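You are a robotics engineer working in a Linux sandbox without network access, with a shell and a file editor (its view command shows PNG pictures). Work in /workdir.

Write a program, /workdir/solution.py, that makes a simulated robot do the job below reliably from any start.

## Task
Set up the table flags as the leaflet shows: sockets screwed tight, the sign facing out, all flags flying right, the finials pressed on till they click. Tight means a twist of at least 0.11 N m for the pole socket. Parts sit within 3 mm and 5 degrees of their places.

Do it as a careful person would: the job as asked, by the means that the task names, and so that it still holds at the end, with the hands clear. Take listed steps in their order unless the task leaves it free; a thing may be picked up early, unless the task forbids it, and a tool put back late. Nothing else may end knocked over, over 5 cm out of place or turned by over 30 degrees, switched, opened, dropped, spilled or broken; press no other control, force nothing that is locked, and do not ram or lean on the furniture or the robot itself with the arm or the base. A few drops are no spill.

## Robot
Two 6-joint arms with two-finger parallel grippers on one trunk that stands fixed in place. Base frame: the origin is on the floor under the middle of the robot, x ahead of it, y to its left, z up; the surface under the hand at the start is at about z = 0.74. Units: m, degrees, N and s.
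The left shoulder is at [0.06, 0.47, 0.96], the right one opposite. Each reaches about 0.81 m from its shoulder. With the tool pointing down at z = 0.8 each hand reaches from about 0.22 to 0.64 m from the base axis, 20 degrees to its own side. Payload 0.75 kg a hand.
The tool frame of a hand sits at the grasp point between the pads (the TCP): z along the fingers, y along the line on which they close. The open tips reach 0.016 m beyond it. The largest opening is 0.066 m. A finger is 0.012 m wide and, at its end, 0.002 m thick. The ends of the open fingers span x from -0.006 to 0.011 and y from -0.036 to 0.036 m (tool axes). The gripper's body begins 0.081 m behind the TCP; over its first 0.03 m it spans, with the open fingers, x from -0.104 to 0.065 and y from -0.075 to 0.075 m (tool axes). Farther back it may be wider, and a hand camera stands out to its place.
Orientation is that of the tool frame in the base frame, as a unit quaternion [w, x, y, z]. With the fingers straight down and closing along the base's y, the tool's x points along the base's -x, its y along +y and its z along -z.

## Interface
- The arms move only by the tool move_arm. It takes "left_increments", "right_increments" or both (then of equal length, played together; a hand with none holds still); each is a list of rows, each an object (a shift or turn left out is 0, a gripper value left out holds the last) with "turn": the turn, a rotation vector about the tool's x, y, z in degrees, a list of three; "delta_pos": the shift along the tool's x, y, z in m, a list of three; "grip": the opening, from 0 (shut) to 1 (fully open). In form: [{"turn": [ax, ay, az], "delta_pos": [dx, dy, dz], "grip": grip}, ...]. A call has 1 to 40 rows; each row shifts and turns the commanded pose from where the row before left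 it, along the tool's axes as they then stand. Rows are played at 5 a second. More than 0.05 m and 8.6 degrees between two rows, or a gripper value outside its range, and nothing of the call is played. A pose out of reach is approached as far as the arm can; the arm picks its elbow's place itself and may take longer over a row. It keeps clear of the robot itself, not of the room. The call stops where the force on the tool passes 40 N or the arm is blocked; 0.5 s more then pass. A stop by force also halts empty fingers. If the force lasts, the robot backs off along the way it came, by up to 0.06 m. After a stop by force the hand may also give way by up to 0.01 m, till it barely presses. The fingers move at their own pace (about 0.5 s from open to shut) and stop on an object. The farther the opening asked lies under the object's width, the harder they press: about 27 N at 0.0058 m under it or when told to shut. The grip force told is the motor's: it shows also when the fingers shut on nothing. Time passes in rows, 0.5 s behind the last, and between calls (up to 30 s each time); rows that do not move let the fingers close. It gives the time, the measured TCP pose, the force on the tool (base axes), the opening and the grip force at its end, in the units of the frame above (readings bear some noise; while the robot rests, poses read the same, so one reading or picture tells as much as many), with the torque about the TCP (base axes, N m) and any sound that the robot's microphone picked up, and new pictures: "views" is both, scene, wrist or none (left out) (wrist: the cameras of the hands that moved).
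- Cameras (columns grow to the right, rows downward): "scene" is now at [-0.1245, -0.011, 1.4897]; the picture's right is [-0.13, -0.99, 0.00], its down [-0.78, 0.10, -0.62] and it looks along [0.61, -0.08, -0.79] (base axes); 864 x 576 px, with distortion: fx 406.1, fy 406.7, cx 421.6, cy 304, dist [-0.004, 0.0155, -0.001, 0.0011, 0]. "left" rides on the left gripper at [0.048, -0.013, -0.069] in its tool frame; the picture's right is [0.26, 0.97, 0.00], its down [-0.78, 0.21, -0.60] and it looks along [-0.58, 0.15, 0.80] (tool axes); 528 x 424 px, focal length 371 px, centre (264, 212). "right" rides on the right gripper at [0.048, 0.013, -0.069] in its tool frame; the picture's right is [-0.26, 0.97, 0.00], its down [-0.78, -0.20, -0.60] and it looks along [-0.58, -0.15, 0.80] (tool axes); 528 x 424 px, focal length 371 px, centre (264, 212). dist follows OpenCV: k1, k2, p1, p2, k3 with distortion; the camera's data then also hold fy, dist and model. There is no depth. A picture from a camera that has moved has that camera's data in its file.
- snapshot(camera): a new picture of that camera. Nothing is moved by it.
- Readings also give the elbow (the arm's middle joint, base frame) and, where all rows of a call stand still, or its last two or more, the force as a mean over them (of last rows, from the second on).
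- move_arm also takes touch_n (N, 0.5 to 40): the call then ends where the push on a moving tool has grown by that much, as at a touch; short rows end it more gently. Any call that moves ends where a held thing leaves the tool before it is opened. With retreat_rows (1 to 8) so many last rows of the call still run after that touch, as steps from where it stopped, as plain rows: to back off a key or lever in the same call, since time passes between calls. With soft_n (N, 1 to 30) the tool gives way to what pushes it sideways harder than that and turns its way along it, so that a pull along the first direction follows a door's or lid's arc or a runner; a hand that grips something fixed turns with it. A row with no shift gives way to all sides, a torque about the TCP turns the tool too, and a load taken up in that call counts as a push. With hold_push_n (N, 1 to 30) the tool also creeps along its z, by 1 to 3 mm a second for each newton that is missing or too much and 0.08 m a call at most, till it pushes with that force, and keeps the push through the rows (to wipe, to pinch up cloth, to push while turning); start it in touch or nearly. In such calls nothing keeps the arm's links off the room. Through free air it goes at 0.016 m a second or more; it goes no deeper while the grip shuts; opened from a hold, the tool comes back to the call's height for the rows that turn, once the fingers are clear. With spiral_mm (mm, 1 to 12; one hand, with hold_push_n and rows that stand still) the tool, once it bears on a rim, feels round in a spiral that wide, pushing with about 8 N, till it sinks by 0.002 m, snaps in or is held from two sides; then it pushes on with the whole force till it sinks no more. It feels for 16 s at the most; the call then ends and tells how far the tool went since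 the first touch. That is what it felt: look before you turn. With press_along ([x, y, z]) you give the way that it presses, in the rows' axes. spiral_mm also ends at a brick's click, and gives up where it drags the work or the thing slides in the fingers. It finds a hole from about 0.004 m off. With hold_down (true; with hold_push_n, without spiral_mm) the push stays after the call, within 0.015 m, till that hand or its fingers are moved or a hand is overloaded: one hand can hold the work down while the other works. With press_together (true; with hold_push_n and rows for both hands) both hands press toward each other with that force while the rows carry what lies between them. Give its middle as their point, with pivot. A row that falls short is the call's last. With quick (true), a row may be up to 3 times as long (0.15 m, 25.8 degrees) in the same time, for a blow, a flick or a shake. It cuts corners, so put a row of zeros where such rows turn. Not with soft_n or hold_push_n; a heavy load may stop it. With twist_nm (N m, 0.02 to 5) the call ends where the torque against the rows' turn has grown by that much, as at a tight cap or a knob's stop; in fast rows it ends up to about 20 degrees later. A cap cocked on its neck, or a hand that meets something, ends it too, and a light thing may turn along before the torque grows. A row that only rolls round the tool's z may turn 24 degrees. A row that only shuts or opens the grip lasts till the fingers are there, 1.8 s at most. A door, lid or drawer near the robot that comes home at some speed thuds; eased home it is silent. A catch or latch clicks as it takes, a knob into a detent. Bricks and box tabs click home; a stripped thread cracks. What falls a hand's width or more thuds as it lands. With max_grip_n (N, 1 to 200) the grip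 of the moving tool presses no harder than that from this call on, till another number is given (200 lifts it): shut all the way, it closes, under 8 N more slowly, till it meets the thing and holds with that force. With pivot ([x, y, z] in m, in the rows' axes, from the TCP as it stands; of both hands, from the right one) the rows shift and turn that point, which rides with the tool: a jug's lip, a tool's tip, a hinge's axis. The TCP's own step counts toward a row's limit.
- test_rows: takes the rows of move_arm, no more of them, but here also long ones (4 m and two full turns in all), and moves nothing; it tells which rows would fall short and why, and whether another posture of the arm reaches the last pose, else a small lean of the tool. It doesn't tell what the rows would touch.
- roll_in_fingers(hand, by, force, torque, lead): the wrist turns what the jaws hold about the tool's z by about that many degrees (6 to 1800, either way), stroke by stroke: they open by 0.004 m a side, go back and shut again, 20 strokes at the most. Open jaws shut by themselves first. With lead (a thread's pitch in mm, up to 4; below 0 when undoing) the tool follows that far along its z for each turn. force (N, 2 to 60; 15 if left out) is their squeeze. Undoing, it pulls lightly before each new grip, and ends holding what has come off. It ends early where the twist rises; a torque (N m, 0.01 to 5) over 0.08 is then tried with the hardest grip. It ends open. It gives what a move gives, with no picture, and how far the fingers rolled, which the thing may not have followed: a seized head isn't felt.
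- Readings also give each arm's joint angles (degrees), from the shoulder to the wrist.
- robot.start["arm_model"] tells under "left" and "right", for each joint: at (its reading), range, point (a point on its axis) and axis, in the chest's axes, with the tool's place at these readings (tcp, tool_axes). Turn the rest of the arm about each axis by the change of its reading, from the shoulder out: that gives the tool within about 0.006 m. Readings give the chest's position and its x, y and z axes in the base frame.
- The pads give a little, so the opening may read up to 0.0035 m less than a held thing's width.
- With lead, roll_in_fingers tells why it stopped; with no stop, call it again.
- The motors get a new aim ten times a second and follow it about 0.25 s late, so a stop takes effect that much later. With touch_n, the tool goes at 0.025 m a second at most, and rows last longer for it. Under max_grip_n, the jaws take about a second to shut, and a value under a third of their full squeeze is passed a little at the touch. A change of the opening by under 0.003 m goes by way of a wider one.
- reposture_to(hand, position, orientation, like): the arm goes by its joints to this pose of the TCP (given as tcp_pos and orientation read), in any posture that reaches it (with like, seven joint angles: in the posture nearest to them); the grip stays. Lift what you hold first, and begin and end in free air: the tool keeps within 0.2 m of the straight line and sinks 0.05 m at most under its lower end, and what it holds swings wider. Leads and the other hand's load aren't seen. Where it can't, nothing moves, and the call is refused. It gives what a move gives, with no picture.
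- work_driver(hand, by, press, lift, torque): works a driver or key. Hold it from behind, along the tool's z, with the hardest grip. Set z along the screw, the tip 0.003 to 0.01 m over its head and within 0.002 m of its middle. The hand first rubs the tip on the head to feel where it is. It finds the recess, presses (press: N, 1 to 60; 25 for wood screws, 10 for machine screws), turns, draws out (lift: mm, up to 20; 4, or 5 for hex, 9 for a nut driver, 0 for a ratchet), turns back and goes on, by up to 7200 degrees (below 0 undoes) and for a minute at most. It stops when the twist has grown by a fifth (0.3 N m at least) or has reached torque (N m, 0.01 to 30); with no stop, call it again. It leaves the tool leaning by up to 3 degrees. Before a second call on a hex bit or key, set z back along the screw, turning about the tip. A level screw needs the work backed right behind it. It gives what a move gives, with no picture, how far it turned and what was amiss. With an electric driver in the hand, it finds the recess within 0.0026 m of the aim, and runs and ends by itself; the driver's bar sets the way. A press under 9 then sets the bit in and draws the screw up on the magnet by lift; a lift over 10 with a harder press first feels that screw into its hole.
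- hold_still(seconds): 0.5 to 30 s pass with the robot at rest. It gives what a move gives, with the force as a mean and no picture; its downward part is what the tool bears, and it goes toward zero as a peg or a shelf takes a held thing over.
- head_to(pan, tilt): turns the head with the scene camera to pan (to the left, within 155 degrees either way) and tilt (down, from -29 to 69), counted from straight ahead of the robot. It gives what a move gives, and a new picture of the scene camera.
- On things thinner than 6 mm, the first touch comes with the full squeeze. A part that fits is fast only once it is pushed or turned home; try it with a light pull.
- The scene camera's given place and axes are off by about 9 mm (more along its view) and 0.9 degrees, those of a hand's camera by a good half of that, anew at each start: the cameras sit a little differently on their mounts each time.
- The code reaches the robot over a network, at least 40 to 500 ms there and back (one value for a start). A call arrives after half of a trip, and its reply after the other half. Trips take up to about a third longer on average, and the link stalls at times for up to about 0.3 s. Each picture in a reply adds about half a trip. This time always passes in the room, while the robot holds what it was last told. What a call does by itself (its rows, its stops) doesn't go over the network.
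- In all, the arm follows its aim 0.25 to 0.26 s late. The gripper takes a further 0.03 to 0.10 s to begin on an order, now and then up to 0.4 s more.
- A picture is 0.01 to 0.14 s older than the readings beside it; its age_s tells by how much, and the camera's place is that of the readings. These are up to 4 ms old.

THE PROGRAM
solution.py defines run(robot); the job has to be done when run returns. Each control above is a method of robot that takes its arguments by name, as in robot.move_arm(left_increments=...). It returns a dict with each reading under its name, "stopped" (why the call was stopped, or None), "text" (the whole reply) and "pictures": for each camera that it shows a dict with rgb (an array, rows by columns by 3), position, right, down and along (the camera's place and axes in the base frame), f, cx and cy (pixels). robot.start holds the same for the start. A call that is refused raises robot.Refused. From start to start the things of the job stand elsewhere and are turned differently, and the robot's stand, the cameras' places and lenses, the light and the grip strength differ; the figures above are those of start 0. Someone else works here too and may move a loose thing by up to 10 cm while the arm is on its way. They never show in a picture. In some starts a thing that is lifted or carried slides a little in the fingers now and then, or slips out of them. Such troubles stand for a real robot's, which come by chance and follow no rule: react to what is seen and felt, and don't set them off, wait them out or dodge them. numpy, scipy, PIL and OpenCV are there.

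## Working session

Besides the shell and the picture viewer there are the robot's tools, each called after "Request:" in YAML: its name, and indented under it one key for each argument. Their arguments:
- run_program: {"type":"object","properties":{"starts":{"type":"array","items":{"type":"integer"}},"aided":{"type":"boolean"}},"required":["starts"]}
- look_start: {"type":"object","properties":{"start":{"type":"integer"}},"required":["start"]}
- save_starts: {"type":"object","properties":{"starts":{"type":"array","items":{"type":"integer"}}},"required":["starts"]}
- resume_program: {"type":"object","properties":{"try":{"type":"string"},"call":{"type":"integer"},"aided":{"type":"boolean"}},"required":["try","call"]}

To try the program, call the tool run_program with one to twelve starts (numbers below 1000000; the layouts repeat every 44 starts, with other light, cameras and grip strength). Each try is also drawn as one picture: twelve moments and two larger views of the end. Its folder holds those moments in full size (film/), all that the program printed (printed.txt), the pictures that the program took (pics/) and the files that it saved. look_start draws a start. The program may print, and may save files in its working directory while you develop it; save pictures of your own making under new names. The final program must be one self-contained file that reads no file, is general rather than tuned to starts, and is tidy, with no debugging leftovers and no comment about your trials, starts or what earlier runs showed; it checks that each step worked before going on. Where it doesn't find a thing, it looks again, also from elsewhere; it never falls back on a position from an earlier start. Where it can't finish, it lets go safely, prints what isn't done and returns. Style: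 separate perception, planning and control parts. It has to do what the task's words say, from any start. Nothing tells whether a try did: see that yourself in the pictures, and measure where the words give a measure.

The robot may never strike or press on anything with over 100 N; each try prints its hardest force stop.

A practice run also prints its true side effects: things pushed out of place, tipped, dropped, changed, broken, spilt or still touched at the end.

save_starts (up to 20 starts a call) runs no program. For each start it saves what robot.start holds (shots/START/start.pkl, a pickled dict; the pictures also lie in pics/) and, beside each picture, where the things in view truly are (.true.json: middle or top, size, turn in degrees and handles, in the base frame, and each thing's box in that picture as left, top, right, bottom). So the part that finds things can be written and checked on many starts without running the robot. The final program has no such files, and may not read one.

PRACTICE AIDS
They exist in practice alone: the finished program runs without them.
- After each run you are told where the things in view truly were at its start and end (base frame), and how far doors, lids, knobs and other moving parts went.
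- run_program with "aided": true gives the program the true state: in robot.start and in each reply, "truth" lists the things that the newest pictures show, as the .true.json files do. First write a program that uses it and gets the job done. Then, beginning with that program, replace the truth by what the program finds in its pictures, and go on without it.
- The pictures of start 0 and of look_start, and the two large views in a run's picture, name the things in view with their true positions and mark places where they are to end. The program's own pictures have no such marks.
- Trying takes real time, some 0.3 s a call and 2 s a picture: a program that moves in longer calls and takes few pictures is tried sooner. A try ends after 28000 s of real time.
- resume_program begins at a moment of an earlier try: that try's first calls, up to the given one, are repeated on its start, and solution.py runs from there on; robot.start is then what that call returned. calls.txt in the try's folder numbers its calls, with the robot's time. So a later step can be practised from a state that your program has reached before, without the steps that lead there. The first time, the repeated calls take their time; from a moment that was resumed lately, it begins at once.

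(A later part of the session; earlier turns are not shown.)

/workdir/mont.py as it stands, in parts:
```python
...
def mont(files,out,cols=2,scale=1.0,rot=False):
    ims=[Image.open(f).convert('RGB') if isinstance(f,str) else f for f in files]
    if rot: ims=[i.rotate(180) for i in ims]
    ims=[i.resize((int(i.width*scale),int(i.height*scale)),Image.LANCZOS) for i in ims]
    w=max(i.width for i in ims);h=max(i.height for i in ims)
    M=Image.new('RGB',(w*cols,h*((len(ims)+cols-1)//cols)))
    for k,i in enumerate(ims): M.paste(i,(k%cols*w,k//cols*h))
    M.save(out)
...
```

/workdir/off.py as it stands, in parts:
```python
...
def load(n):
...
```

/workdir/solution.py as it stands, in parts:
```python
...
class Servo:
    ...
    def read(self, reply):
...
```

```bash
cd /workdir && cat runs/049_start395124/printed.txt; ls runs/049_start395124/pics | grep scene.png | tr '\n' ' '; echo; grep -n head_to runs/049_start395124/calls.txt | tr '\n' ';'; echo; cat mont.py
```

```text
putting the right pole in: the left arm was stopped: stopped in row 5 (left hand): the force on the tool passed its limit at 40 N (the readings are from after the stop); the commanded pose is now the measured one
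The table flags are set up.
000_scene.png 001_scene.png 012_scene.png 053_scene.png 1026_scene.png 1087_scene.png 1136_scene.png 237_scene.png 420_scene.png 551_scene.png 604_scene.png 727_scene.png 778_scene.png 836_scene.png 903_scene.png 959_scene.png 
1:1 1.3 s head_to;10:10 14.1 s head_to;41:41 75.5 s head_to;201:201 388.3 s head_to;374:374 693.5 s head_to;500:500 955.2 s head_to;552:552 1032.6 s head_to;672:672 1216.7 s head_to;722:722 1296.1 s head_to;779:779 1388.5 s head_to;845:845 1486.7 s head_to;900:900 1573.4 s head_to;966:966 1681.4 s head_to;1026:1026 1794.3 s head_to;1075:1075 1872.4 s head_to;
import sys
from PIL import Image
def mont(files,out,cols=2,scale=1.0,rot=False):
    ims=[Image.open(f).convert('RGB') if isinstance(f,str) else f for f in files]
    if rot: ims=[i.rotate(180) for i in ims]
    ims=[i.resize((int(i.width*scale),int(i.height*scale)),Image.LANCZOS) for i in ims]
    w=max(i.width for i in ims);h=max(i.height for i in ims)
    M=Image.new('RGB',(w*cols,h*((len(ims)+cols-1)//cols)))
    for k,i in enumerate(ims): M.paste(i,(k%cols*w,k//cols*h))
    M.save(out)
if __name__=='__main__':
    mont(sys.argv[5:],sys.argv[1],int(sys.argv[2]),float(sys.argv[3]),sys.argv[4]=='1')
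```

```bash
cd /workdir && sed -n 552,675p runs/049_start395124/calls.txt | awk '{printf "%s:%s:%s ",$1,$2,substr($4,1,3)}'; echo; ls runs/049_start395124/pics | grep png | awk -F_ '$1>=604 && $1<=727' | sort -n | tr '\n' ' '
```

```text
552:1032.6:hea 553:1037.8:mov 554:1039.9:mov 555:1040.8:rep 556:1041.7:mov 557:1043.2:mov 558:1044.2:mov 559:1045.5:mov 560:1046.7:mov 561:1049.4:mov 562:1050.3:mov 563:1052.6:mov 564:1056.7:mov 565:1057.7:rep 566:1058.6:mov 567:1063.0:mov 568:1063.9:rep 569:1064.8:mov 570:1066.0:mov 571:1068.3:mov 572:1069.2:mov 573:1072.0:mov 574:1073.0:mov 575:1074.1:mov 576:1076.0:mov 577:1077.3:mov 578:1078.4:mov 579:1079.5:mov 580:1080.6:mov 581:1081.9:mov 582:1082.8:mov 583:1084.0:mov 584:1085.8:mov 585:1086.9:mov 586:1088.2:mov 587:1089.4:mov 588:1090.7:mov 589:1092.0:mov 590:1093.0:mov 591:1094.2:mov 592:1095.4:rep 593:1096.7:mov 594:1098.3:mov 595:1099.4:mov 596:1100.5:mov 597:1102.0:mov 598:1103.3:mov 599:1104.2:mov 600:1105.3:mov 601:1107.1:mov 602:1108.9:mov 603:1110.2:mov 604:1111.3:mov 605:1112.6:mov 606:1114.4:mov 607:1115.4:mov 608:1116.5:mov 609:1118.5:mov 610:1121.2:mov 611:1122.7:mov 612:1124.7:mov 613:1125.6:rep 614:1126.5:mov 615:1127.4:mov 616:1128.7:mov 617:1132.4:mov 618:1133.3:rep 619:1138.4:mov 620:1139.3:rep 621:1140.2:mov 622:1144.9:mov 623:1145.8:rep 624:1146.8:mov 625:1148.2:mov 626:1149.1:mov 627:1150.4:mov 628:1151.5:mov 629:1152.6:mov 630:1154.2:mov 631:1155.1:mov 632:1159.3:mov 633:1160.2:rep 634:1163.2:mov 635:1164.2:rep 636:1165.1:mov 637:1170.1:mov 638:1171.0:rep 639:1172.0:mov 640:1173.1:mov 641:1174.2:mov 642:1176.0:mov 643:1177.1:mov 644:1178.2:mov 645:1179.3:mov 646:1180.5:mov 647:1181.5:mov 648:1182.5:mov 649:1183.5:mov 650:1185.1:mov 651:1186.2:mov 652:1187.3:mov 653:1188.6:mov 654:1189.5:mov 655:1190.5:mov 656:1191.9:mov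 657:1193.0:mov 658:1194.1:mov 659:1196.0:mov 660:1197.2:mov 661:1198.2:mov 662:1199.4:mov 663:1200.3:mov 664:1201.6:mov 665:1203.2:mov 666:1204.2:mov 667:1208.7:mov 668:1209.6:rep 669:1211.4:mov 670:1214.5:mov 671:1215.5:rep 672:1216.7:hea 673:1221.8:mov 674:1223.8:mov 675:1224.7:rep 
604_scene.png 608_left.png 610_left.png 614_left.png 618_left.png 621_left.png 624_left.png 626_left.png 627_right.png 634_left.png 635_right.png 643_left.png 644_right.png 652_left.png 653_right.png 660_left.png 661_right.png 674_left.png 678_right.png 680_right.png 685_right.png 690_right.png 693_right.png 694_right.png 695_left.png 702_right.png 703_left.png 708_right.png 709_left.png 720_right.png 727_scene.png 
```

```bash
cd /workdir && P=runs/049_start395124/pics && python3 mont.py v/f395.png 4 0.75 1 $P/626_left.png $P/627_right.png $P/634_left.png $P/635_right.png $P/643_left.png $P/644_right.png $P/652_left.png $P/653_right.png $P/660_left.png $P/661_right.png $P/674_left.png $P/678_right.png; for n in 626 634 643 652 660 674; do python3 -c "
import json;d=json.load(open('$P/${n}_left.json'));print($n,d.get('position'))"; done
```

```text
626 [0.4451, -0.064, 0.8928]
634 [0.4424, -0.0664, 0.9035]
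643 [0.4436, -0.0644, 0.8881]
652 [0.4435, -0.0651, 0.8902]
660 [0.443, -0.0664, 0.908]
674 [0.2795, 0.0864, 0.9376]
```

View /workdir/v/f395.png

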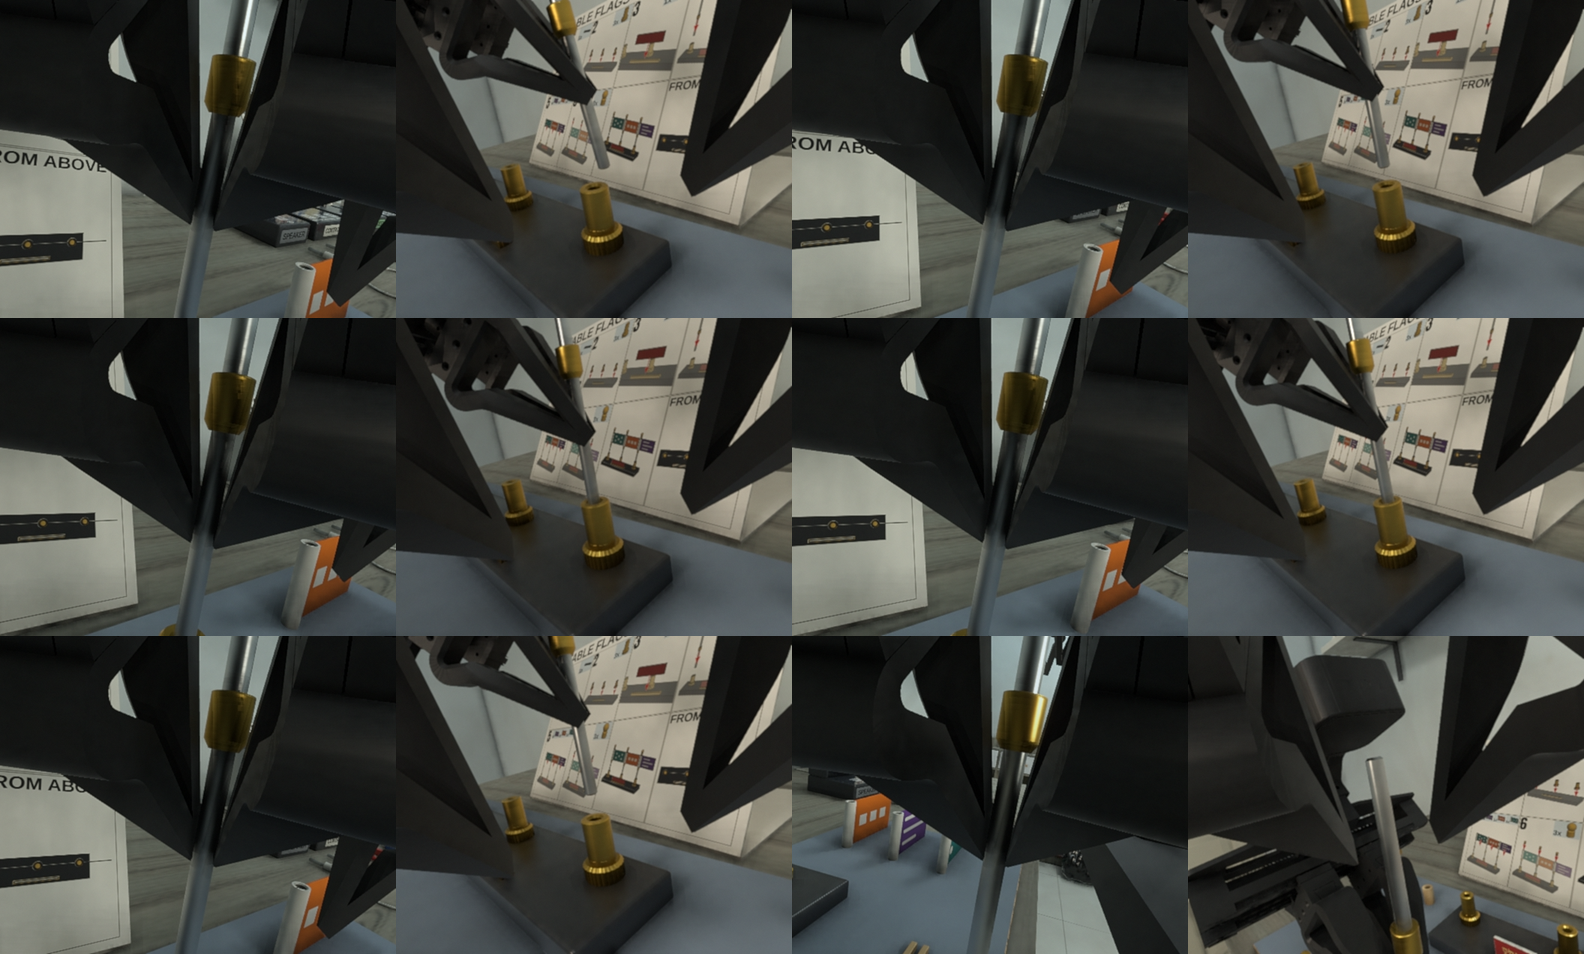

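```bash
cd /workdir && P=runs/049_start141407; ls $P/pics | grep scene.png | sort -n | tr '\n' ' '; echo; grep -n head_to $P/calls.txt | cut -d: -f2 | tr '\n' ';'; echo; ls $P/pics | grep png | sort -n | awk -F_ '$1>=700 && $1<=1010' | tr '\n' ' ' | sed 's/.png//g'
```

```text
000_scene.png 001_scene.png 011_scene.png 052_scene.png 205_scene.png 223_scene.png 224_scene.png 375_scene.png 555_scene.png 612_scene.png 656_scene.png 711_scene.png 937_scene.png 991_scene.png 1054_scene.png 1105_scene.png 1146_scene.png 1194_scene.png 
1 1.2 s head_to;10 14.7 s head_to;41 76.6 s head_to;171 361.4 s head_to;188 391.2 s head_to;189 392.8 s head_to;330 680.6 s head_to;503 1012.2 s head_to;559 1095.1 s head_to;602 1178.8 s head_to;656 1264.8 s head_to;878 1562.9 s head_to;931 1648.7 s head_to;993 1746.1 s head_to;1044 1831.1 s head_to;1085 1900.4 s head_to;1133 1983.6 s head_to;
706_left 711_scene 715_left 717_left 721_left 724_left 727_left 730_left 732_left 733_right 736_left 737_right 742_left 743_right 751_left 754_left 756_left 758_right 766_left 767_right 772_left 773_right 780_left 781_right 783_left 784_right 792_left 793_right 800_left 801_right 810_left 811_right 814_left 815_right 830_left 831_right 835_left 836_right 847_left 848_right 853_left 854_right 869_left 870_right 875_left 876_right 899_left 902_left 905_left 907_left 908_right 911_left 912_right 917_left 918_right 930_left 937_scene 940_right 942_right 946_right 950_right 953_right 956_right 958_right 959_left 966_right 967_left 971_right 972_left 985_right 991_scene 994_right 996_right 1001_right 1005_right 1008_right 
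```

```bash
cd /workdir && python3 - <<'E'
import ast,collections,re
src=open('solution.py').read(); t=ast.parse(src)
defs=set()
for n in ast.walk(t):
    if isinstance(n,(ast.FunctionDef,ast.ClassDef)): defs.add(n.name)
for n in t.body:
    if isinstance(n,ast.Assign):
        for x in ast.walk(n):
            if isinstance(x,ast.Name) and isinstance(x.ctx,ast.Store): defs.add(x.id)
    if isinstance(n,(ast.Import,ast.ImportFrom)):
        for a in n.names: defs.add((a.asname or a.name))
for d in sorted(defs):
    if len(re.findall(r'\b'+re.escape(d)+r'\b',src))<2: print('unused',d)
# unused locals
for f in ast.walk(t):
    if isinstance(f,ast.FunctionDef):
        st={x.id for x in ast.walk(f) if isinstance(x,ast.Name) and isinstance(x.ctx,ast.Store)}|{a.arg for a in f.args.args}
        ld={x.id for x in ast.walk(f) if isinstance(x,ast.Name) and isinstance(x.ctx,ast.Load)}
        u=st-ld-{'_','self'}
        if u: print('local',f.name,u)
E
grep -n "print(" solution.py; grep -n "#" solution.py | grep -v "====" | cut -c1-150
```

```text
2338:                print(f'{name}: {setback}')
2357:    print('Not done: ' + '; '.join(name for name, _ in steps) if steps else 'The table flags are set up.')
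23:# Geometry
110:# The shapes of the kit and of the hand
171:# Lifted so far, a part is clear of its cup or peg even if it slides in the fingers.
173:# A mast is a pole with its flag, whose loose sleeve hangs toward the cloth.
211:# Table, board, plinth, slot, sign holder, the leaning leaflet (three steps), things beside the board, wall shelf.
217:# The poles' cups, the studs, the finials' pegs and the flags' pegs.
255:# Perception
258:# ---- fitting shapes to the edges in a picture ----
275:# A tone is stronger in a piece than round it; a shade only tells what the piece itself looks like.
558:# ---- finding a hand camera's place, the board and the loose parts ----
607:# For each colour: its hue and how far that may stray, in degrees, and its usual saturation.
719:# Planning
722:# ---- the arms ----
852:# ---- free postures and ways ----
970:# ---- grasps ----
1078:# ---- where to look from ----
1128:# ---- how to turn a socket ----
1180:# ---- how to carry a part ----
1182:# Once a part is held, a way may pass this much closer to things than a plan would.
1291:# Control
1294:# ---- moving an arm ----
1297:# The rows' small errors add up, so the commanded pose is only well known for so many of them.
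1454:    # ---- moving ----
1520:    # ---- looking ----
1614:# ---- taking and passing parts ----
1777:# ---- fitting one part into another ----
1972:# Along and across the watching camera's line of sight.
2011:# ---- screwing ----
2093:# The job
2117:    # ---- finding things ----
2178:    # ---- the steps ----
2297:    # ---- when something goes wrong ----
```

```bash
cd /workdir && P=runs/049_start141407/pics && python3 mont.py v/f141.png 4 0.75 1 $P/732_left.png $P/733_right.png $P/742_left.png $P/743_right.png $P/772_left.png $P/773_right.png $P/810_left.png $P/811_right.png $P/875_left.png $P/876_right.png $P/917_left.png $P/918_right.png
```

```text
(no output)
```

View /workdir/v/f141.png

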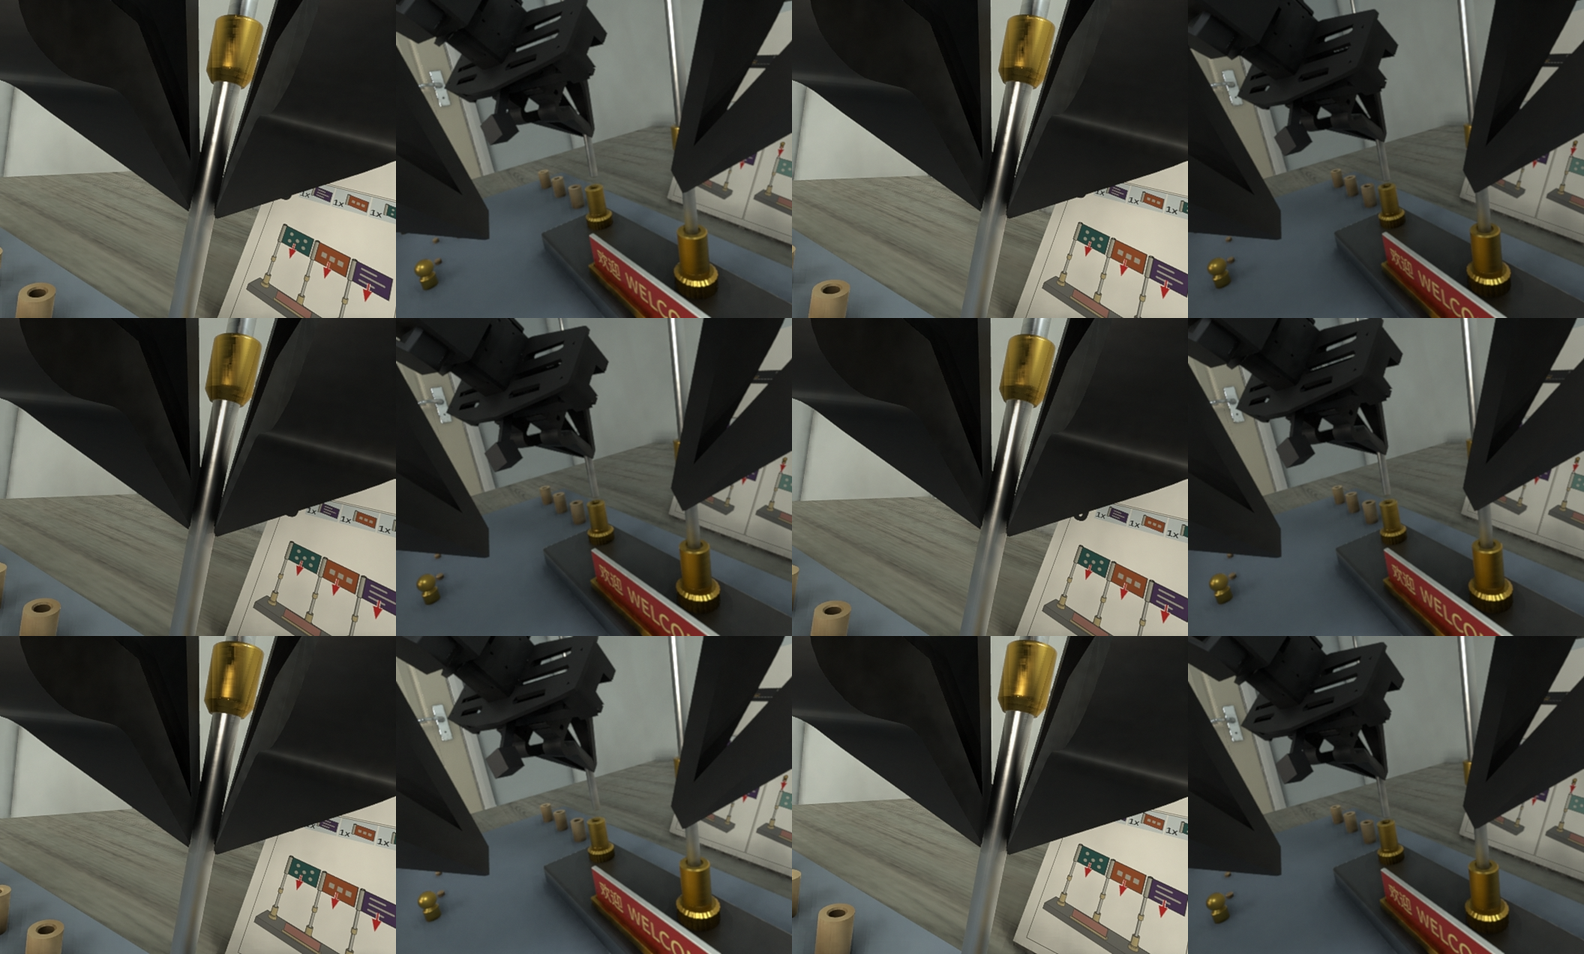

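```bash
cd /workdir && cmp solution.py solution_049.txt
```

```text
(no output)
```

Request:
run_program:
  starts: [215841,408730,166616,117218,401226,397813,309464,842020,678794,450224,280168,396217]

```text
start 215841: the program ran to its end; ended at 1646 s after 939 calls; force stops 0; side effects: none; picture: runs/050_start215841/film.png
truly, at the start (base frame, m): flag pole middle [0.488, 0.08, 0.839], turned -90.0 degrees; teal flag middle [0.338, -0.467, 0.784], turned -90.0 degrees; flag pole middle [0.488, 0.142, 0.839], turned -90.0 degrees; orange flag middle [0.488, -0.467, 0.784], turned -90.0 degrees; flag pole middle [0.488, 0.204, 0.839], turned -90.0 degrees; purple flag middle [0.413, -0.467, 0.784], turned -90.0 degrees; welcome sign middle [0.303, -0.23, 0.766], turned -90.0 degrees; pole socket middle [0.368, 0.062, 0.77], turned 76.0 degrees; ball finial middle [0.249, 0.061, 0.763], turned -61.0 degrees; pole socket middle [0.429, 0.159, 0.77], turned 38.0 degrees; ball finial middle [0.251, 0.19, 0.763], turned 140.0 degrees; pole socket middle [0.369, 0.247, 0.77], turned 155.0 degrees; ball finial middle [0.305, 0.302, 0.754], turned 155.0 degrees; flag plinth middle [0.448, -0.15, 0.765], turned -90.0 degrees; flag board middle [0.388, -0.15, 0.759], turned -90.0 degrees; flag leaflet middle [0.671, -0.169, 0.873], turned -90.0 degrees
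truly, at the end (base frame, m): flag pole middle [0.46, -0.279, 0.876], turned -152.0 degrees; teal flag middle [0.46, -0.083, 0.916], turned -92.0 degrees; flag pole middle [0.461, -0.154, 0.876], turned -169.0 degrees; orange flag middle [0.461, -0.207, 0.916], turned -90.0 degrees; flag pole middle [0.461, -0.029, 0.876], turned -85.0 degrees; purple flag middle [0.458, -0.332, 0.916], turned -91.0 degrees; welcome sign middle [0.416, -0.152, 0.788], turned -91.0 degrees; pole socket middle [0.46, -0.277, 0.792], turned -10.0 degrees; ball finial middle [0.459, -0.281, 0.973], turned -171.0 degrees; pole socket middle [0.46, -0.152, 0.792], turned -51.0 degrees; ball finial middle [0.461, -0.157, 0.973], turned 42.0 degrees; pole socket middle [0.461, -0.027, 0.792], turned 94.0 degrees; ball finial middle [0.461, -0.033, 0.973], turned 55.0 degrees; flag board middle [0.388, -0.15, 0.759], turned -90.0 degrees; flag plinth middle [0.446, -0.152, 0.765], turned -90.0 degrees
The table flags are set up.

start 408730: the program ran to its end; ended at 1967 s after 1160 calls; force stops 0; side effects: none; picture: runs/050_start408730/film.png
truly, at the start (base frame, m): flag pole middle [0.588, 0.23, 0.839], turned -90.0 degrees; teal flag middle [0.438, -0.317, 0.784], turned -90.0 degrees; flag pole middle [0.588, 0.292, 0.839], turned -90.0 degrees; orange flag middle [0.588, -0.317, 0.784], turned -90.0 degrees; flag pole middle [0.588, 0.354, 0.839], turned -90.0 degrees; purple flag middle [0.513, -0.317, 0.784], turned -90.0 degrees; welcome sign middle [0.403, -0.08, 0.766], turned -90.0 degrees; pole socket middle [0.536, 0.233, 0.77], turned -148.0 degrees; ball finial middle [0.421, 0.27, 0.763], turned -90.0 degrees; pole socket middle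 [0.554, 0.301, 0.77], turned -178.0 degrees; ball finial middle [0.357, 0.306, 0.763], turned -103.0 degrees; pole socket middle [0.541, 0.391, 0.77], turned 48.0 degrees; ball finial middle [0.367, 0.369, 0.763], turned -75.0 degrees; flag board middle [0.488, 0.0, 0.759], turned -90.0 degrees; flag plinth middle [0.548, 0.0, 0.765], turned -90.0 degrees
truly, at the end (base frame, m): flag pole middle [0.562, -0.126, 0.876], turned -161.0 degrees; teal flag middle [0.561, 0.07, 0.916], turned -90.0 degrees; flag pole middle [0.562, -0.001, 0.876], turned -171.0 degrees; orange flag middle [0.562, -0.055, 0.916], turned -91.0 degrees; flag pole middle [0.562, 0.123, 0.876], turned -141.0 degrees; purple flag middle [0.562, -0.179, 0.916], turned -90.0 degrees; welcome sign middle [0.518, 0.0, 0.788], turned -90.0 degrees; pole socket middle [0.562, -0.124, 0.792], turned -174.0 degrees; ball finial middle [0.562, -0.128, 0.973], turned -167.0 degrees; pole socket middle [0.562, 0.001, 0.792], turned 123.0 degrees; ball finial middle [0.562, -0.004, 0.973], turned 157.0 degrees; pole socket middle [0.562, 0.126, 0.792], turned 9.0 degrees; ball finial middle [0.561, 0.12, 0.973], turned -145.0 degrees
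The table flags are set up.

start 166616: the program ran to its end; ended at 1977 s after 1077 calls; force stops 0; side effects: none; picture: runs/050_start166616/film.png
truly, at the start (base frame, m): flag pole middle [0.538, 0.13, 0.839], turned -90.0 degrees; teal flag middle [0.388, -0.417, 0.784], turned -90.0 degrees; flag pole middle [0.538, 0.192, 0.839], turned -90.0 degrees; orange flag middle [0.538, -0.418, 0.784], turned -90.0 degrees; flag pole middle [0.538, 0.254, 0.839], turned -90.0 degrees; purple flag middle [0.463, -0.417, 0.784], turned -90.0 degrees; welcome sign middle [0.353, -0.18, 0.766], turned -90.0 degrees; pole socket middle [0.486, 0.108, 0.77], turned -180.0 degrees; ball finial middle [0.34, 0.169, 0.763], turned 54.0 degrees; pole socket middle [0.415, 0.205, 0.77], turned -139.0 degrees; ball finial middle [0.3, 0.199, 0.763], turned 139.0 degrees; pole socket middle [0.395, 0.285, 0.77], turned -116.0 degrees; ball finial middle [0.287, 0.246, 0.763], turned 91.0 degrees; flag board middle [0.438, -0.1, 0.759], turned -90.0 degrees; flag plinth middle [0.498, -0.1, 0.765], turned -90.0 degrees; flag leaflet middle [0.741, -0.118, 0.873], turned -98.0 degrees
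truly, at the end (base frame, m): flag pole middle [0.511, -0.227, 0.876], turned -112.0 degrees; teal flag middle [0.51, -0.03, 0.916], turned -91.0 degrees; flag pole middle [0.511, -0.102, 0.876], turned 173.0 degrees; orange flag middle [0.511, -0.155, 0.916], turned -90.0 degrees; flag pole middle [0.511, 0.024, 0.876], turned -53.0 degrees; purple flag middle [0.513, -0.281, 0.915], turned -89.0 degrees; welcome sign middle [0.467, -0.1, 0.788], turned -90.0 degrees; pole socket middle [0.511, -0.225, 0.792], turned -112.0 degrees; ball finial middle [0.512, -0.23, 0.973], turned 14.0 degrees; pole socket middle [0.511, -0.1, 0.792], turned -89.0 degrees; ball finial middle [0.511, -0.104, 0.973], turned 99.0 degrees; pole socket middle [0.511, 0.025, 0.792], turned -97.0 degrees; ball finial middle [0.511, 0.021, 0.973], turned 161.0 degrees
The table flags are set up.

start 117218: the program ran to its end; ended at 2003 s after 967 calls; force stops 0; side effects: none; picture: runs/050_start117218/film.png
truly, at the start (base frame, m): flag pole middle [0.488, 0.28, 0.839], turned -90.0 degrees; teal flag middle [0.338, -0.267, 0.784], turned -90.0 degrees; flag pole middle [0.488, 0.342, 0.839], turned -90.0 degrees; orange flag middle [0.488, -0.267, 0.784], turned -90.0 degrees; flag pole middle [0.488, 0.404, 0.839], turned -90.0 degrees; purple flag middle [0.413, -0.267, 0.784], turned -90.0 degrees; welcome sign middle [0.303, -0.03, 0.766], turned -90.0 degrees; pole socket middle [0.448, 0.262, 0.77], turned 43.0 degrees; ball finial middle [0.303, 0.28, 0.763], turned -90.0 degrees; pole socket middle [0.421, 0.345, 0.77], turned 86.0 degrees; ball finial middle [0.335, 0.314, 0.763], turned -51.0 degrees; pole socket middle [0.454, 0.513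, 0.761], turned -141.0 degrees; ball finial middle [0.335, 0.44, 0.763], turned 103.0 degrees; flag board middle [0.388, 0.05, 0.759], turned -90.0 degrees; flag plinth middle [0.448, 0.05, 0.765], turned -90.0 degrees; flag leaflet middle [0.712, 0.102, 0.873], turned -82.0 degrees
truly, at the end (base frame, m): flag pole middle [0.461, -0.077, 0.876], turned -157.0 degrees; teal flag middle [0.461, 0.12, 0.916], turned -90.0 degrees; flag pole middle [0.461, 0.048, 0.876], turned -128.0 degrees; orange flag middle [0.459, -0.006, 0.915], turned -92.0 degrees; flag pole middle [0.461, 0.173, 0.876], turned -117.0 degrees; purple flag middle [0.46, -0.131, 0.915], turned -92.0 degrees; welcome sign middle [0.417, 0.05, 0.788], turned -90.0 degrees; pole socket middle [0.462, -0.075, 0.792], turned -67.0 degrees; ball finial middle [0.461, -0.081, 0.973], turned -11.0 degrees; pole socket middle [0.461, 0.05, 0.792], turned 22.0 degrees; ball finial middle [0.461, 0.044, 0.973], turned -131.0 degrees; pole socket middle [0.461, 0.175, 0.792], turned 166.0 degrees; ball finial middle [0.461, 0.171, 0.973], turned 8.0 degrees; white lead middle [0.494, -0.54, 0.743]; white plug middle [0.585, -0.504, 0.747], turned -90.0 degrees
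putting the middle socket on: the socket slipped out of the left hand
The table flags are set up.

start 401226: the program ran to its end; ended at 1756 s after 1045 calls; force stops 0; side effects: none; picture: runs/050_start401226/film.png
truly, at the start (base frame, m): flag pole middle [0.538, 0.23, 0.839], turned -90.0 degrees; teal flag middle [0.388, -0.317, 0.784], turned -90.0 degrees; flag pole middle [0.538, 0.292, 0.839], turned -90.0 degrees; orange flag middle [0.538, -0.318, 0.784], turned -90.0 degrees; flag pole middle [0.538, 0.354, 0.839], turned -90.0 degrees; purple flag middle [0.463, -0.317, 0.784], turned -90.0 degrees; welcome sign middle [0.353, -0.08, 0.766], turned -90.0 degrees; pole socket middle [0.419, 0.223, 0.77], turned 76.0 degrees; ball finial middle [0.359, 0.197, 0.763], turned -15.0 degrees; pole socket middle [0.485, 0.281, 0.77], turned 85.0 degrees; ball finial middle [0.302, 0.318, 0.763], turned -149.0 degrees; pole socket middle [0.399, 0.446, 0.761], turned -51.0 degrees; ball finial middle [0.335, 0.387, 0.763], turned 75.0 degrees; flag board middle [0.438, 0.0, 0.759], turned -90.0 degrees; flag plinth middle [0.498, 0.0, 0.765], turned -90.0 degrees; flag leaflet middle [0.76, -0.025, 0.873], turned -100.0 degrees
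truly, at the end (base frame, m): flag pole middle [0.512, -0.127, 0.876], turned 153.0 degrees; teal flag middle [0.51, 0.071, 0.916], turned -90.0 degrees; flag pole middle [0.511, -0.001, 0.876], turned -170.0 degrees; orange flag middle [0.512, -0.055, 0.916], turned -90.0 degrees; flag pole middle [0.511, 0.124, 0.876], turned -109.0 degrees; purple flag middle [0.512, -0.18, 0.915], turned -90.0 degrees; welcome sign middle [0.468, 0.0, 0.788], turned -90.0 degrees; pole socket middle [0.512, -0.124, 0.792], turned 5.0 degrees; ball finial middle [0.512, -0.13, 0.973], turned -17.0 degrees; pole socket middle [0.511, 0.001, 0.792], turned 16.0 degrees; ball finial middle [0.511, -0.004, 0.973], turned 100.0 degrees; pole socket middle [0.511, 0.126, 0.792], turned -156.0 degrees; ball finial middle [0.511, 0.122, 0.973], turned -13.0 degrees; white lead middle [0.544, -0.59, 0.743]
The table flags are set up.

start 397813: the program ran to its end; ended at 1681 s after 985 calls; force stops 0; side effects: none; picture: runs/050_start397813/film.png
truly, at the start (base frame, m): flag pole middle [0.488, 0.13, 0.839], turned -90.0 degrees; teal flag middle [0.338, -0.417, 0.784], turned -90.0 degrees; flag pole middle [0.488, 0.192, 0.839], turned -90.0 degrees; orange flag middle [0.488, -0.417, 0.784], turned -90.0 degrees; flag pole middle [0.488, 0.254, 0.839], turned -90.0 degrees; purple flag middle [0.413, -0.417, 0.784], turned -90.0 degrees; welcome sign middle [0.303, -0.18, 0.766], turned -90.0 degrees; pole socket middle [0.356, 0.112, 0.77], turned -70.0 degrees; ball finial middle [0.283, 0.109, 0.763], turned 61.0 degrees; pole socket middle [0.437, 0.163, 0.77], turned -61.0 degrees; ball finial middle [0.295, 0.219, 0.763], turned -136.0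 degrees; pole socket middle [0.455, 0.307, 0.77], turned -43.0 degrees; ball finial middle [0.329, 0.279, 0.763], turned -41.0 degrees; flag plinth middle [0.448, -0.1, 0.765], turned -90.0 degrees; flag board middle [0.388, -0.1, 0.759], turned -90.0 degrees; flag leaflet middle [0.701, -0.139, 0.873], turned -101.0 degrees
truly, at the end (base frame, m): flag pole middle [0.461, -0.227, 0.876], turned -180.0 degrees; teal flag middle [0.461, -0.03, 0.916], turned -90.0 degrees; flag pole middle [0.461, -0.102, 0.876], turned -168.0 degrees; orange flag middle [0.46, -0.156, 0.916], turned -90.0 degrees; flag pole middle [0.462, 0.023, 0.876], turned 34.0 degrees; purple flag middle [0.462, -0.28, 0.916], turned -89.0 degrees; welcome sign middle [0.417, -0.101, 0.788], turned -90.0 degrees; pole socket middle [0.461, -0.225, 0.792], turned -142.0 degrees; ball finial middle [0.461, -0.229, 0.973], turned 11.0 degrees; pole socket middle [0.461, -0.1, 0.792], turned -142.0 degrees; ball finial middle [0.46, -0.105, 0.973], turned 165.0 degrees; pole socket middle [0.462, 0.025, 0.792], turned -75.0 degrees; ball finial middle [0.461, 0.021, 0.973], turned -2.0 degrees
The table flags are set up.

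start 309464: the program ran to its end; ended at 1874 s after 1082 calls; force stops 0; side effects: none; picture: runs/050_start309464/film.png
truly, at the start (base frame, m): flag pole middle [0.538, 0.18, 0.839], turned -90.0 degrees; teal flag middle [0.388, -0.367, 0.784], turned -90.0 degrees; flag pole middle [0.538, 0.242, 0.839], turned -90.0 degrees; orange flag middle [0.538, -0.368, 0.784], turned -90.0 degrees; flag pole middle [0.538, 0.304, 0.839], turned -90.0 degrees; purple flag middle [0.463, -0.367, 0.784], turned -90.0 degrees; welcome sign middle [0.353, -0.13, 0.766], turned -90.0 degrees; pole socket middle [0.498, 0.196, 0.77], turned 77.0 degrees; ball finial middle [0.384, 0.15, 0.763], turned -35.0 degrees; pole socket middle [0.493, 0.251, 0.77], turned -61.0 degrees; ball finial middle [0.347, 0.224, 0.763], turned -7.0 degrees; pole socket middle [0.47, 0.325, 0.77], turned 93.0 degrees; ball finial middle [0.296, 0.283, 0.763], turned -77.0 degrees; flag board middle [0.438, -0.05, 0.759], turned -90.0 degrees; flag plinth middle [0.498, -0.05, 0.765], turned -90.0 degrees; flag leaflet middle [0.758, -0.102, 0.873], turned -83.0 degrees
truly, at the end (base frame, m): flag pole middle [0.511, -0.177, 0.876], turned -116.0 degrees; teal flag middle [0.512, 0.02, 0.916], turned -91.0 degrees; flag pole middle [0.511, -0.052, 0.876], turned -172.0 degrees; orange flag middle [0.511, -0.106, 0.915], turned -91.0 degrees; flag pole middle [0.512, 0.073, 0.876], turned -153.0 degrees; purple flag middle [0.512, -0.23, 0.916], turned -89.0 degrees; welcome sign middle [0.468, -0.05, 0.788], turned -90.0 degrees; pole socket middle [0.511, -0.175, 0.792], turned 9.0 degrees; ball finial middle [0.512, -0.179, 0.973], turned -97.0 degrees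; pole socket middle [0.511, -0.05, 0.792], turned -142.0 degrees; ball finial middle [0.512, -0.055, 0.973], turned -106.0 degrees; pole socket middle [0.511, 0.075, 0.792], turned 24.0 degrees; ball finial middle [0.513, 0.071, 0.973], turned -166.0 degrees
putting the right socket on: the socket is not where it was
The table flags are set up.

start 842020: the program ran to its end; ended at 1921 s after 993 calls; force stops 0; side effects: none; picture: runs/050_start842020/film.png
truly, at the start (base frame, m): flag pole middle [0.488, 0.13, 0.839], turned -90.0 degrees; teal flag middle [0.338, -0.417, 0.784], turned -90.0 degrees; flag pole middle [0.488, 0.192, 0.839], turned -90.0 degrees; orange flag middle [0.488, -0.417, 0.784], turned -90.0 degrees; flag pole middle [0.488, 0.254, 0.839], turned -90.0 degrees; purple flag middle [0.413, -0.417, 0.784], turned -90.0 degrees; welcome sign middle [0.303, -0.18, 0.766], turned -90.0 degrees; pole socket middle [0.383, 0.13, 0.77], turned -90.0 degrees; ball finial middle [0.245, 0.13, 0.763], turned 176.0 degrees; pole socket middle [0.445, 0.159, 0.77], turned -99.0 degrees; ball finial middle [0.319, 0.218, 0.763], turned 14.0 degrees; pole socket middle [0.367, 0.328, 0.761], turned -62.0 degrees; ball finial middle [0.313, 0.319, 0.754], turned -138.0 degrees; flag board middle [0.388, -0.1, 0.759], turned -90.0 degrees; flag plinth middle [0.448, -0.1, 0.765], turned -90.0 degrees; flag leaflet middle [0.71, -0.096, 0.873], turned -92.0 degrees
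truly, at the end (base frame, m): flag pole middle [0.46, -0.227, 0.876], turned 170.0 degrees; teal flag middle [0.46, -0.031, 0.916], turned -90.0 degrees; flag pole middle [0.46, -0.103, 0.876], turned -165.0 degrees; orange flag middle [0.46, -0.156, 0.916], turned -89.0 degrees; flag pole middle [0.46, 0.023, 0.876], turned -110.0 degrees; purple flag middle [0.46, -0.28, 0.916], turned -91.0 degrees; welcome sign middle [0.416, -0.1, 0.788], turned -90.0 degrees; pole socket middle [0.46, -0.225, 0.792], turned -174.0 degrees; ball finial middle [0.461, -0.229, 0.973], turned 67.0 degrees; pole socket middle [0.46, -0.1, 0.792], turned 166.0 degrees; ball finial middle [0.459, -0.106, 0.973], turned 94.0 degrees; pole socket middle [0.46, 0.025, 0.792], turned -167.0 degrees; ball finial middle [0.459, 0.02, 0.973], turned -98.0 degrees
The table flags are set up.

start 678794: the program ran to its end; ended at 1782 s after 1125 calls; force stops 0; side effects: none; picture: runs/050_start678794/film.png
truly, at the start (base frame, m): flag pole middle [0.588, 0.18, 0.839], turned -90.0 degrees; teal flag middle [0.438, -0.367, 0.784], turned -90.0 degrees; flag pole middle [0.588, 0.242, 0.839], turned -90.0 degrees; orange flag middle [0.588, -0.368, 0.784], turned -90.0 degrees; flag pole middle [0.588, 0.304, 0.839], turned -90.0 degrees; purple flag middle [0.513, -0.368, 0.784], turned -90.0 degrees; welcome sign middle [0.403, -0.13, 0.766], turned -90.0 degrees; pole socket middle [0.461, 0.188, 0.77], turned 39.0 degrees; ball finial middle [0.33, 0.169, 0.763], turned 132.0 degrees; pole socket middle [0.503, 0.263, 0.77], turned 42.0 degrees; ball finial middle [0.443, 0.232, 0.763], turned -23.0 degrees; pole socket middle [0.519, 0.317, 0.77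], turned -113.0 degrees; ball finial middle [0.434, 0.29, 0.763], turned 32.0 degrees; flag board middle [0.488, -0.05, 0.759], turned -90.0 degrees; flag plinth middle [0.548, -0.05, 0.765], turned -90.0 degrees; flag leaflet middle [0.813, -0.055, 0.873], turned -88.0 degrees
truly, at the end (base frame, m): flag pole middle [0.561, -0.178, 0.876], turned 65.0 degrees; teal flag middle [0.561, 0.02, 0.916], turned -90.0 degrees; flag pole middle [0.562, -0.052, 0.876], turned 168.0 degrees; orange flag middle [0.561, -0.105, 0.916], turned -91.0 degrees; flag pole middle [0.561, 0.073, 0.876], turned -79.0 degrees; purple flag middle [0.561, -0.231, 0.916], turned -90.0 degrees; welcome sign middle [0.518, -0.049, 0.788], turned -90.0 degrees; pole socket middle [0.561, -0.175, 0.792], turned -28.0 degrees; ball finial middle [0.561, -0.18, 0.973], turned 114.0 degrees; pole socket middle [0.562, -0.05, 0.792], turned -89.0 degrees; ball finial middle [0.56, 0.071, 0.973], turned 73.0 degrees; pole socket middle [0.562, 0.075, 0.792], turned -114.0 degrees; ball finial middle [0.562, -0.054, 0.973], turned 105.0 degrees
putting the right socket on: the socket slipped out of the left hand
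The table flags are set up.

start 450224: the program ran to its end; ended at 1721 s after 1020 calls; force stops 0; side effects: none; picture: runs/050_start450224/film.png
truly, at the start (base frame, m): flag pole middle [0.538, 0.08, 0.839], turned -90.0 degrees; teal flag middle [0.388, -0.467, 0.784], turned -90.0 degrees; flag pole middle [0.538, 0.142, 0.839], turned -90.0 degrees; orange flag middle [0.538, -0.467, 0.784], turned -90.0 degrees; flag pole middle [0.538, 0.204, 0.839], turned -90.0 degrees; purple flag middle [0.463, -0.467, 0.784], turned -90.0 degrees; welcome sign middle [0.353, -0.23, 0.766], turned -90.0 degrees; pole socket middle [0.436, 0.052, 0.77], turned -113.0 degrees; ball finial middle [0.295, 0.072, 0.763], turned -25.0 degrees; pole socket middle [0.471, 0.148, 0.77], turned 21.0 degrees; ball finial middle [0.297, 0.159, 0.763], turned 138.0 degrees; pole socket middle [0.455, 0.304, 0.752], turned -7.0 degrees; ball finial middle [0.369, 0.179, 0.763], turned 163.0 degrees; flag board middle [0.438, -0.15, 0.759], turned -90.0 degrees; flag plinth middle [0.498, -0.15, 0.765], turned -90.0 degrees; flag leaflet middle [0.755, -0.227, 0.873], turned -90.0 degrees
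truly, at the end (base frame, m): flag pole middle [0.51, -0.278, 0.876], turned -41.0 degrees; teal flag middle [0.51, -0.082, 0.915], turned -92.0 degrees; flag pole middle [0.511, -0.153, 0.876], turned -169.0 degrees; orange flag middle [0.512, -0.206, 0.916], turned -89.0 degrees; flag pole middle [0.512, -0.028, 0.876], turned -7.0 degrees; purple flag middle [0.509, -0.331, 0.916], turned -91.0 degrees; welcome sign middle [0.467, -0.151, 0.788], turned -90.0 degrees; pole socket middle [0.51, -0.276, 0.792], turned -164.0 degrees; ball finial middle [0.51, -0.281, 0.973], turned -104.0 degrees; pole socket middle [0.511, -0.151, 0.792], turned 47.0 degrees; ball finial middle [0.511, -0.155, 0.973], turned 98.0 degrees; pole socket middle [0.512, -0.026, 0.792], turned -67.0 degrees; ball finial middle [0.511, -0.031, 0.973], turned -118.0 degrees; flag board middle [0.438, -0.15, 0.759], turned -90.0 degrees
putting the right pole in: the right arm was stopped: out of reach
The table flags are set up.

start 280168: the program ran to its end; ended at 1944 s after 1125 calls; force stops 0; side effects: none; picture: runs/050_start280168/film.png
truly, at the start (base frame, m): flag pole middle [0.538, 0.23, 0.839], turned -90.0 degrees; teal flag middle [0.388, -0.317, 0.784], turned -90.0 degrees; flag pole middle [0.538, 0.292, 0.839], turned -90.0 degrees; orange flag middle [0.538, -0.317, 0.784], turned -90.0 degrees; flag pole middle [0.538, 0.354, 0.839], turned -90.0 degrees; purple flag middle [0.463, -0.317, 0.784], turned -90.0 degrees; welcome sign middle [0.353, -0.08, 0.766], turned -90.0 degrees; pole socket middle [0.447, 0.198, 0.77], turned -146.0 degrees; ball finial middle [0.397, 0.195, 0.763], turned -71.0 degrees; pole socket middle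 [0.464, 0.247, 0.77], turned -64.0 degrees; ball finial middle [0.4, 0.259, 0.763], turned -25.0 degrees; pole socket middle [0.438, 0.461, 0.761], turned 108.0 degrees; ball finial middle [0.265, 0.336, 0.754], turned 48.0 degrees; flag board middle [0.438, 0.0, 0.759], turned -90.0 degrees; flag plinth middle [0.498, 0.0, 0.765], turned -90.0 degrees; flag leaflet middle [0.762, -0.015, 0.873], turned -80.0 degrees
truly, at the end (base frame, m): flag pole middle [0.512, -0.127, 0.876], turned 156.0 degrees; teal flag middle [0.511, 0.07, 0.916], turned -92.0 degrees; flag pole middle [0.512, -0.002, 0.876], turned 146.0 degrees; orange flag middle [0.511, -0.056, 0.915], turned -91.0 degrees; flag pole middle [0.513, 0.123, 0.876], turned -113.0 degrees; purple flag middle [0.512, -0.18, 0.916], turned -91.0 degrees; welcome sign middle [0.469, 0.0, 0.788], turned -90.0 degrees; pole socket middle [0.512, -0.125, 0.792], turned 150.0 degrees; ball finial middle [0.513, -0.129, 0.973], turned -82.0 degrees; pole socket middle [0.512, 0.0, 0.792], turned -124.0 degrees; ball finial middle [0.512, -0.005, 0.973], turned 24.0 degrees; pole socket middle [0.512, 0.125, 0.792], turned 62.0 degrees; ball finial middle [0.513, 0.121, 0.973], turned 108.0 degrees
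The table flags are set up.

start 396217: the program ran to its end; ended at 2116 s after 1084 calls; force stops 0; side effects: none; picture: runs/050_start396217/film.png
truly, at the start (base frame, m): flag pole middle [0.538, 0.18, 0.839], turned -90.0 degrees; teal flag middle [0.388, -0.367, 0.784], turned -90.0 degrees; flag pole middle [0.538, 0.242, 0.839], turned -90.0 degrees; orange flag middle [0.538, -0.367, 0.784], turned -90.0 degrees; flag pole middle [0.538, 0.304, 0.839], turned -90.0 degrees; purple flag middle [0.463, -0.367, 0.784], turned -90.0 degrees; welcome sign middle [0.353, -0.13, 0.766], turned -90.0 degrees; pole socket middle [0.449, 0.146, 0.77], turned -25.0 degrees; ball finial middle [0.285, 0.214, 0.763], turned 170.0 degrees; pole socket middle [0.458, 0.244, 0.77], turned -24.0 degrees; ball finial middle [0.267, 0.284, 0.751], turned -37.0 degrees; pole socket middle [0.516, 0.411, 0.761], turned 145.0 degrees; ball finial middle [0.404, 0.307, 0.763], turned -143.0 degrees; flag board middle [0.438, -0.05, 0.759], turned -90.0 degrees; flag plinth middle [0.498, -0.05, 0.765], turned -90.0 degrees; flag leaflet middle [0.755, -0.031, 0.873], turned -82.0 degrees
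truly, at the end (base frame, m): flag pole middle [0.511, -0.176, 0.876], turned -118.0 degrees; teal flag middle [0.511, 0.02, 0.916], turned -90.0 degrees; flag pole middle [0.511, -0.052, 0.876], turned -174.0 degrees; orange flag middle [0.51, -0.105, 0.915], turned -92.0 degrees; flag pole middle [0.511, 0.073, 0.876], turned -141.0 degrees; purple flag middle [0.51, -0.229, 0.916], turned -90.0 degrees; welcome sign middle [0.467, -0.05, 0.788], turned -90.0 degrees; pole socket middle [0.511, -0.174, 0.792], turned -75.0 degrees; ball finial middle [0.51, -0.178, 0.973], turned 90.0 degrees; pole socket middle [0.511, -0.049, 0.792], turned -114.0 degrees; ball finial middle [0.511, 0.07, 0.973], turned 30.0 degrees; pole socket middle [0.511, 0.076, 0.792], turned 100.0 degrees; ball finial middle [0.512, -0.055, 0.973], turned 107.0 degrees
pressing the left finial on: the finial is not where it was
pressing the left finial on: the finial is not where it was
The table flags are set up.
```

```bash
cd /workdir && ls runs/050_start396217/film; python3 - <<'E'
import glob
from PIL import Image, ImageDraw
from mont import mont
ims=[]
for d in sorted(glob.glob('runs/049_*')+glob.glob('runs/050_*')):
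    fs=sorted(glob.glob(d+'/film/*.png')+glob.glob(d+'/film/*.jpg'))
    im=Image.open(fs[-1]).convert('RGB'); w,h=im.size
    im=im.crop((int(w*.25),int(h*.12),int(w*.85),int(h*.68))); ImageDraw.Draw(im).text((4,4),d[9:],fill='yellow'); ims.append(im)
print(fs[-1],w,h)
mont(ims[:12],'v/end_a.png',4,0.95); mont(ims[12:],'v/end_b.png',4,0.95)
E
for s in 396217 309464; do P=runs/050_start$s; ls $P/pics | grep scene.png | sort -n | tr '\n' ' '; echo; done; ls runs/050_start396217/pics | grep png | sort -n | awk -F_ '$1>=1020' | tr '\n' ' ' | sed 's/.png//g'; echo;  ls runs/050_start309464/pics | grep png | sort -n | awk -F_ '$1>=45 && $1<100' | tr '\n' ' ' | sed 's/.png//g'
```

```text
00_0s.png
01_68s.png
02_151s.png
03_315s.png
04_588s.png
05_784s.png
06_1164s.png
07_1471s.png
08_1745s.png
09_1939s.png
10_1995s.png
11_2116s.png
runs/050_start842020/film/11_1921s.png 640 400
000_scene.png 001_scene.png 012_scene.png 053_scene.png 226_scene.png 395_scene.png 546_scene.png 602_scene.png 659_scene.png 708_scene.png 759_scene.png 820_scene.png 875_scene.png 957_scene.png 1012_scene.png 1063_scene.png 1074_scene.png 1075_scene.png 1088_scene.png 1089_scene.png 
000_scene.png 001_scene.png 011_scene.png 051_scene.png 097_scene.png 098_scene.png 240_scene.png 379_scene.png 545_scene.png 589_scene.png 656_scene.png 719_scene.png 774_scene.png 827_scene.png 884_scene.png 948_scene.png 996_scene.png 1044_scene.png 
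1022_left 1024_left 1028_left 1032_left 1035_left 1036_right 1039_left 1040_right 1045_left 1046_right 1049_left 1050_right 1058_left 1063_scene 1066_left 1069_left 1074_scene 1075_scene 1078_left 1081_left 1083_left 1088_scene 1089_scene 1092_left 1095_left 1097_left 1101_left 1105_left 1108_left 1109_right 1114_left 1115_right 1117_left 1118_right 1126_left 1132_right 1136_right 1142_left 
047_right 051_scene 055_left 060_left 062_left 068_left 073_left 090_right 097_scene 098_scene 
```

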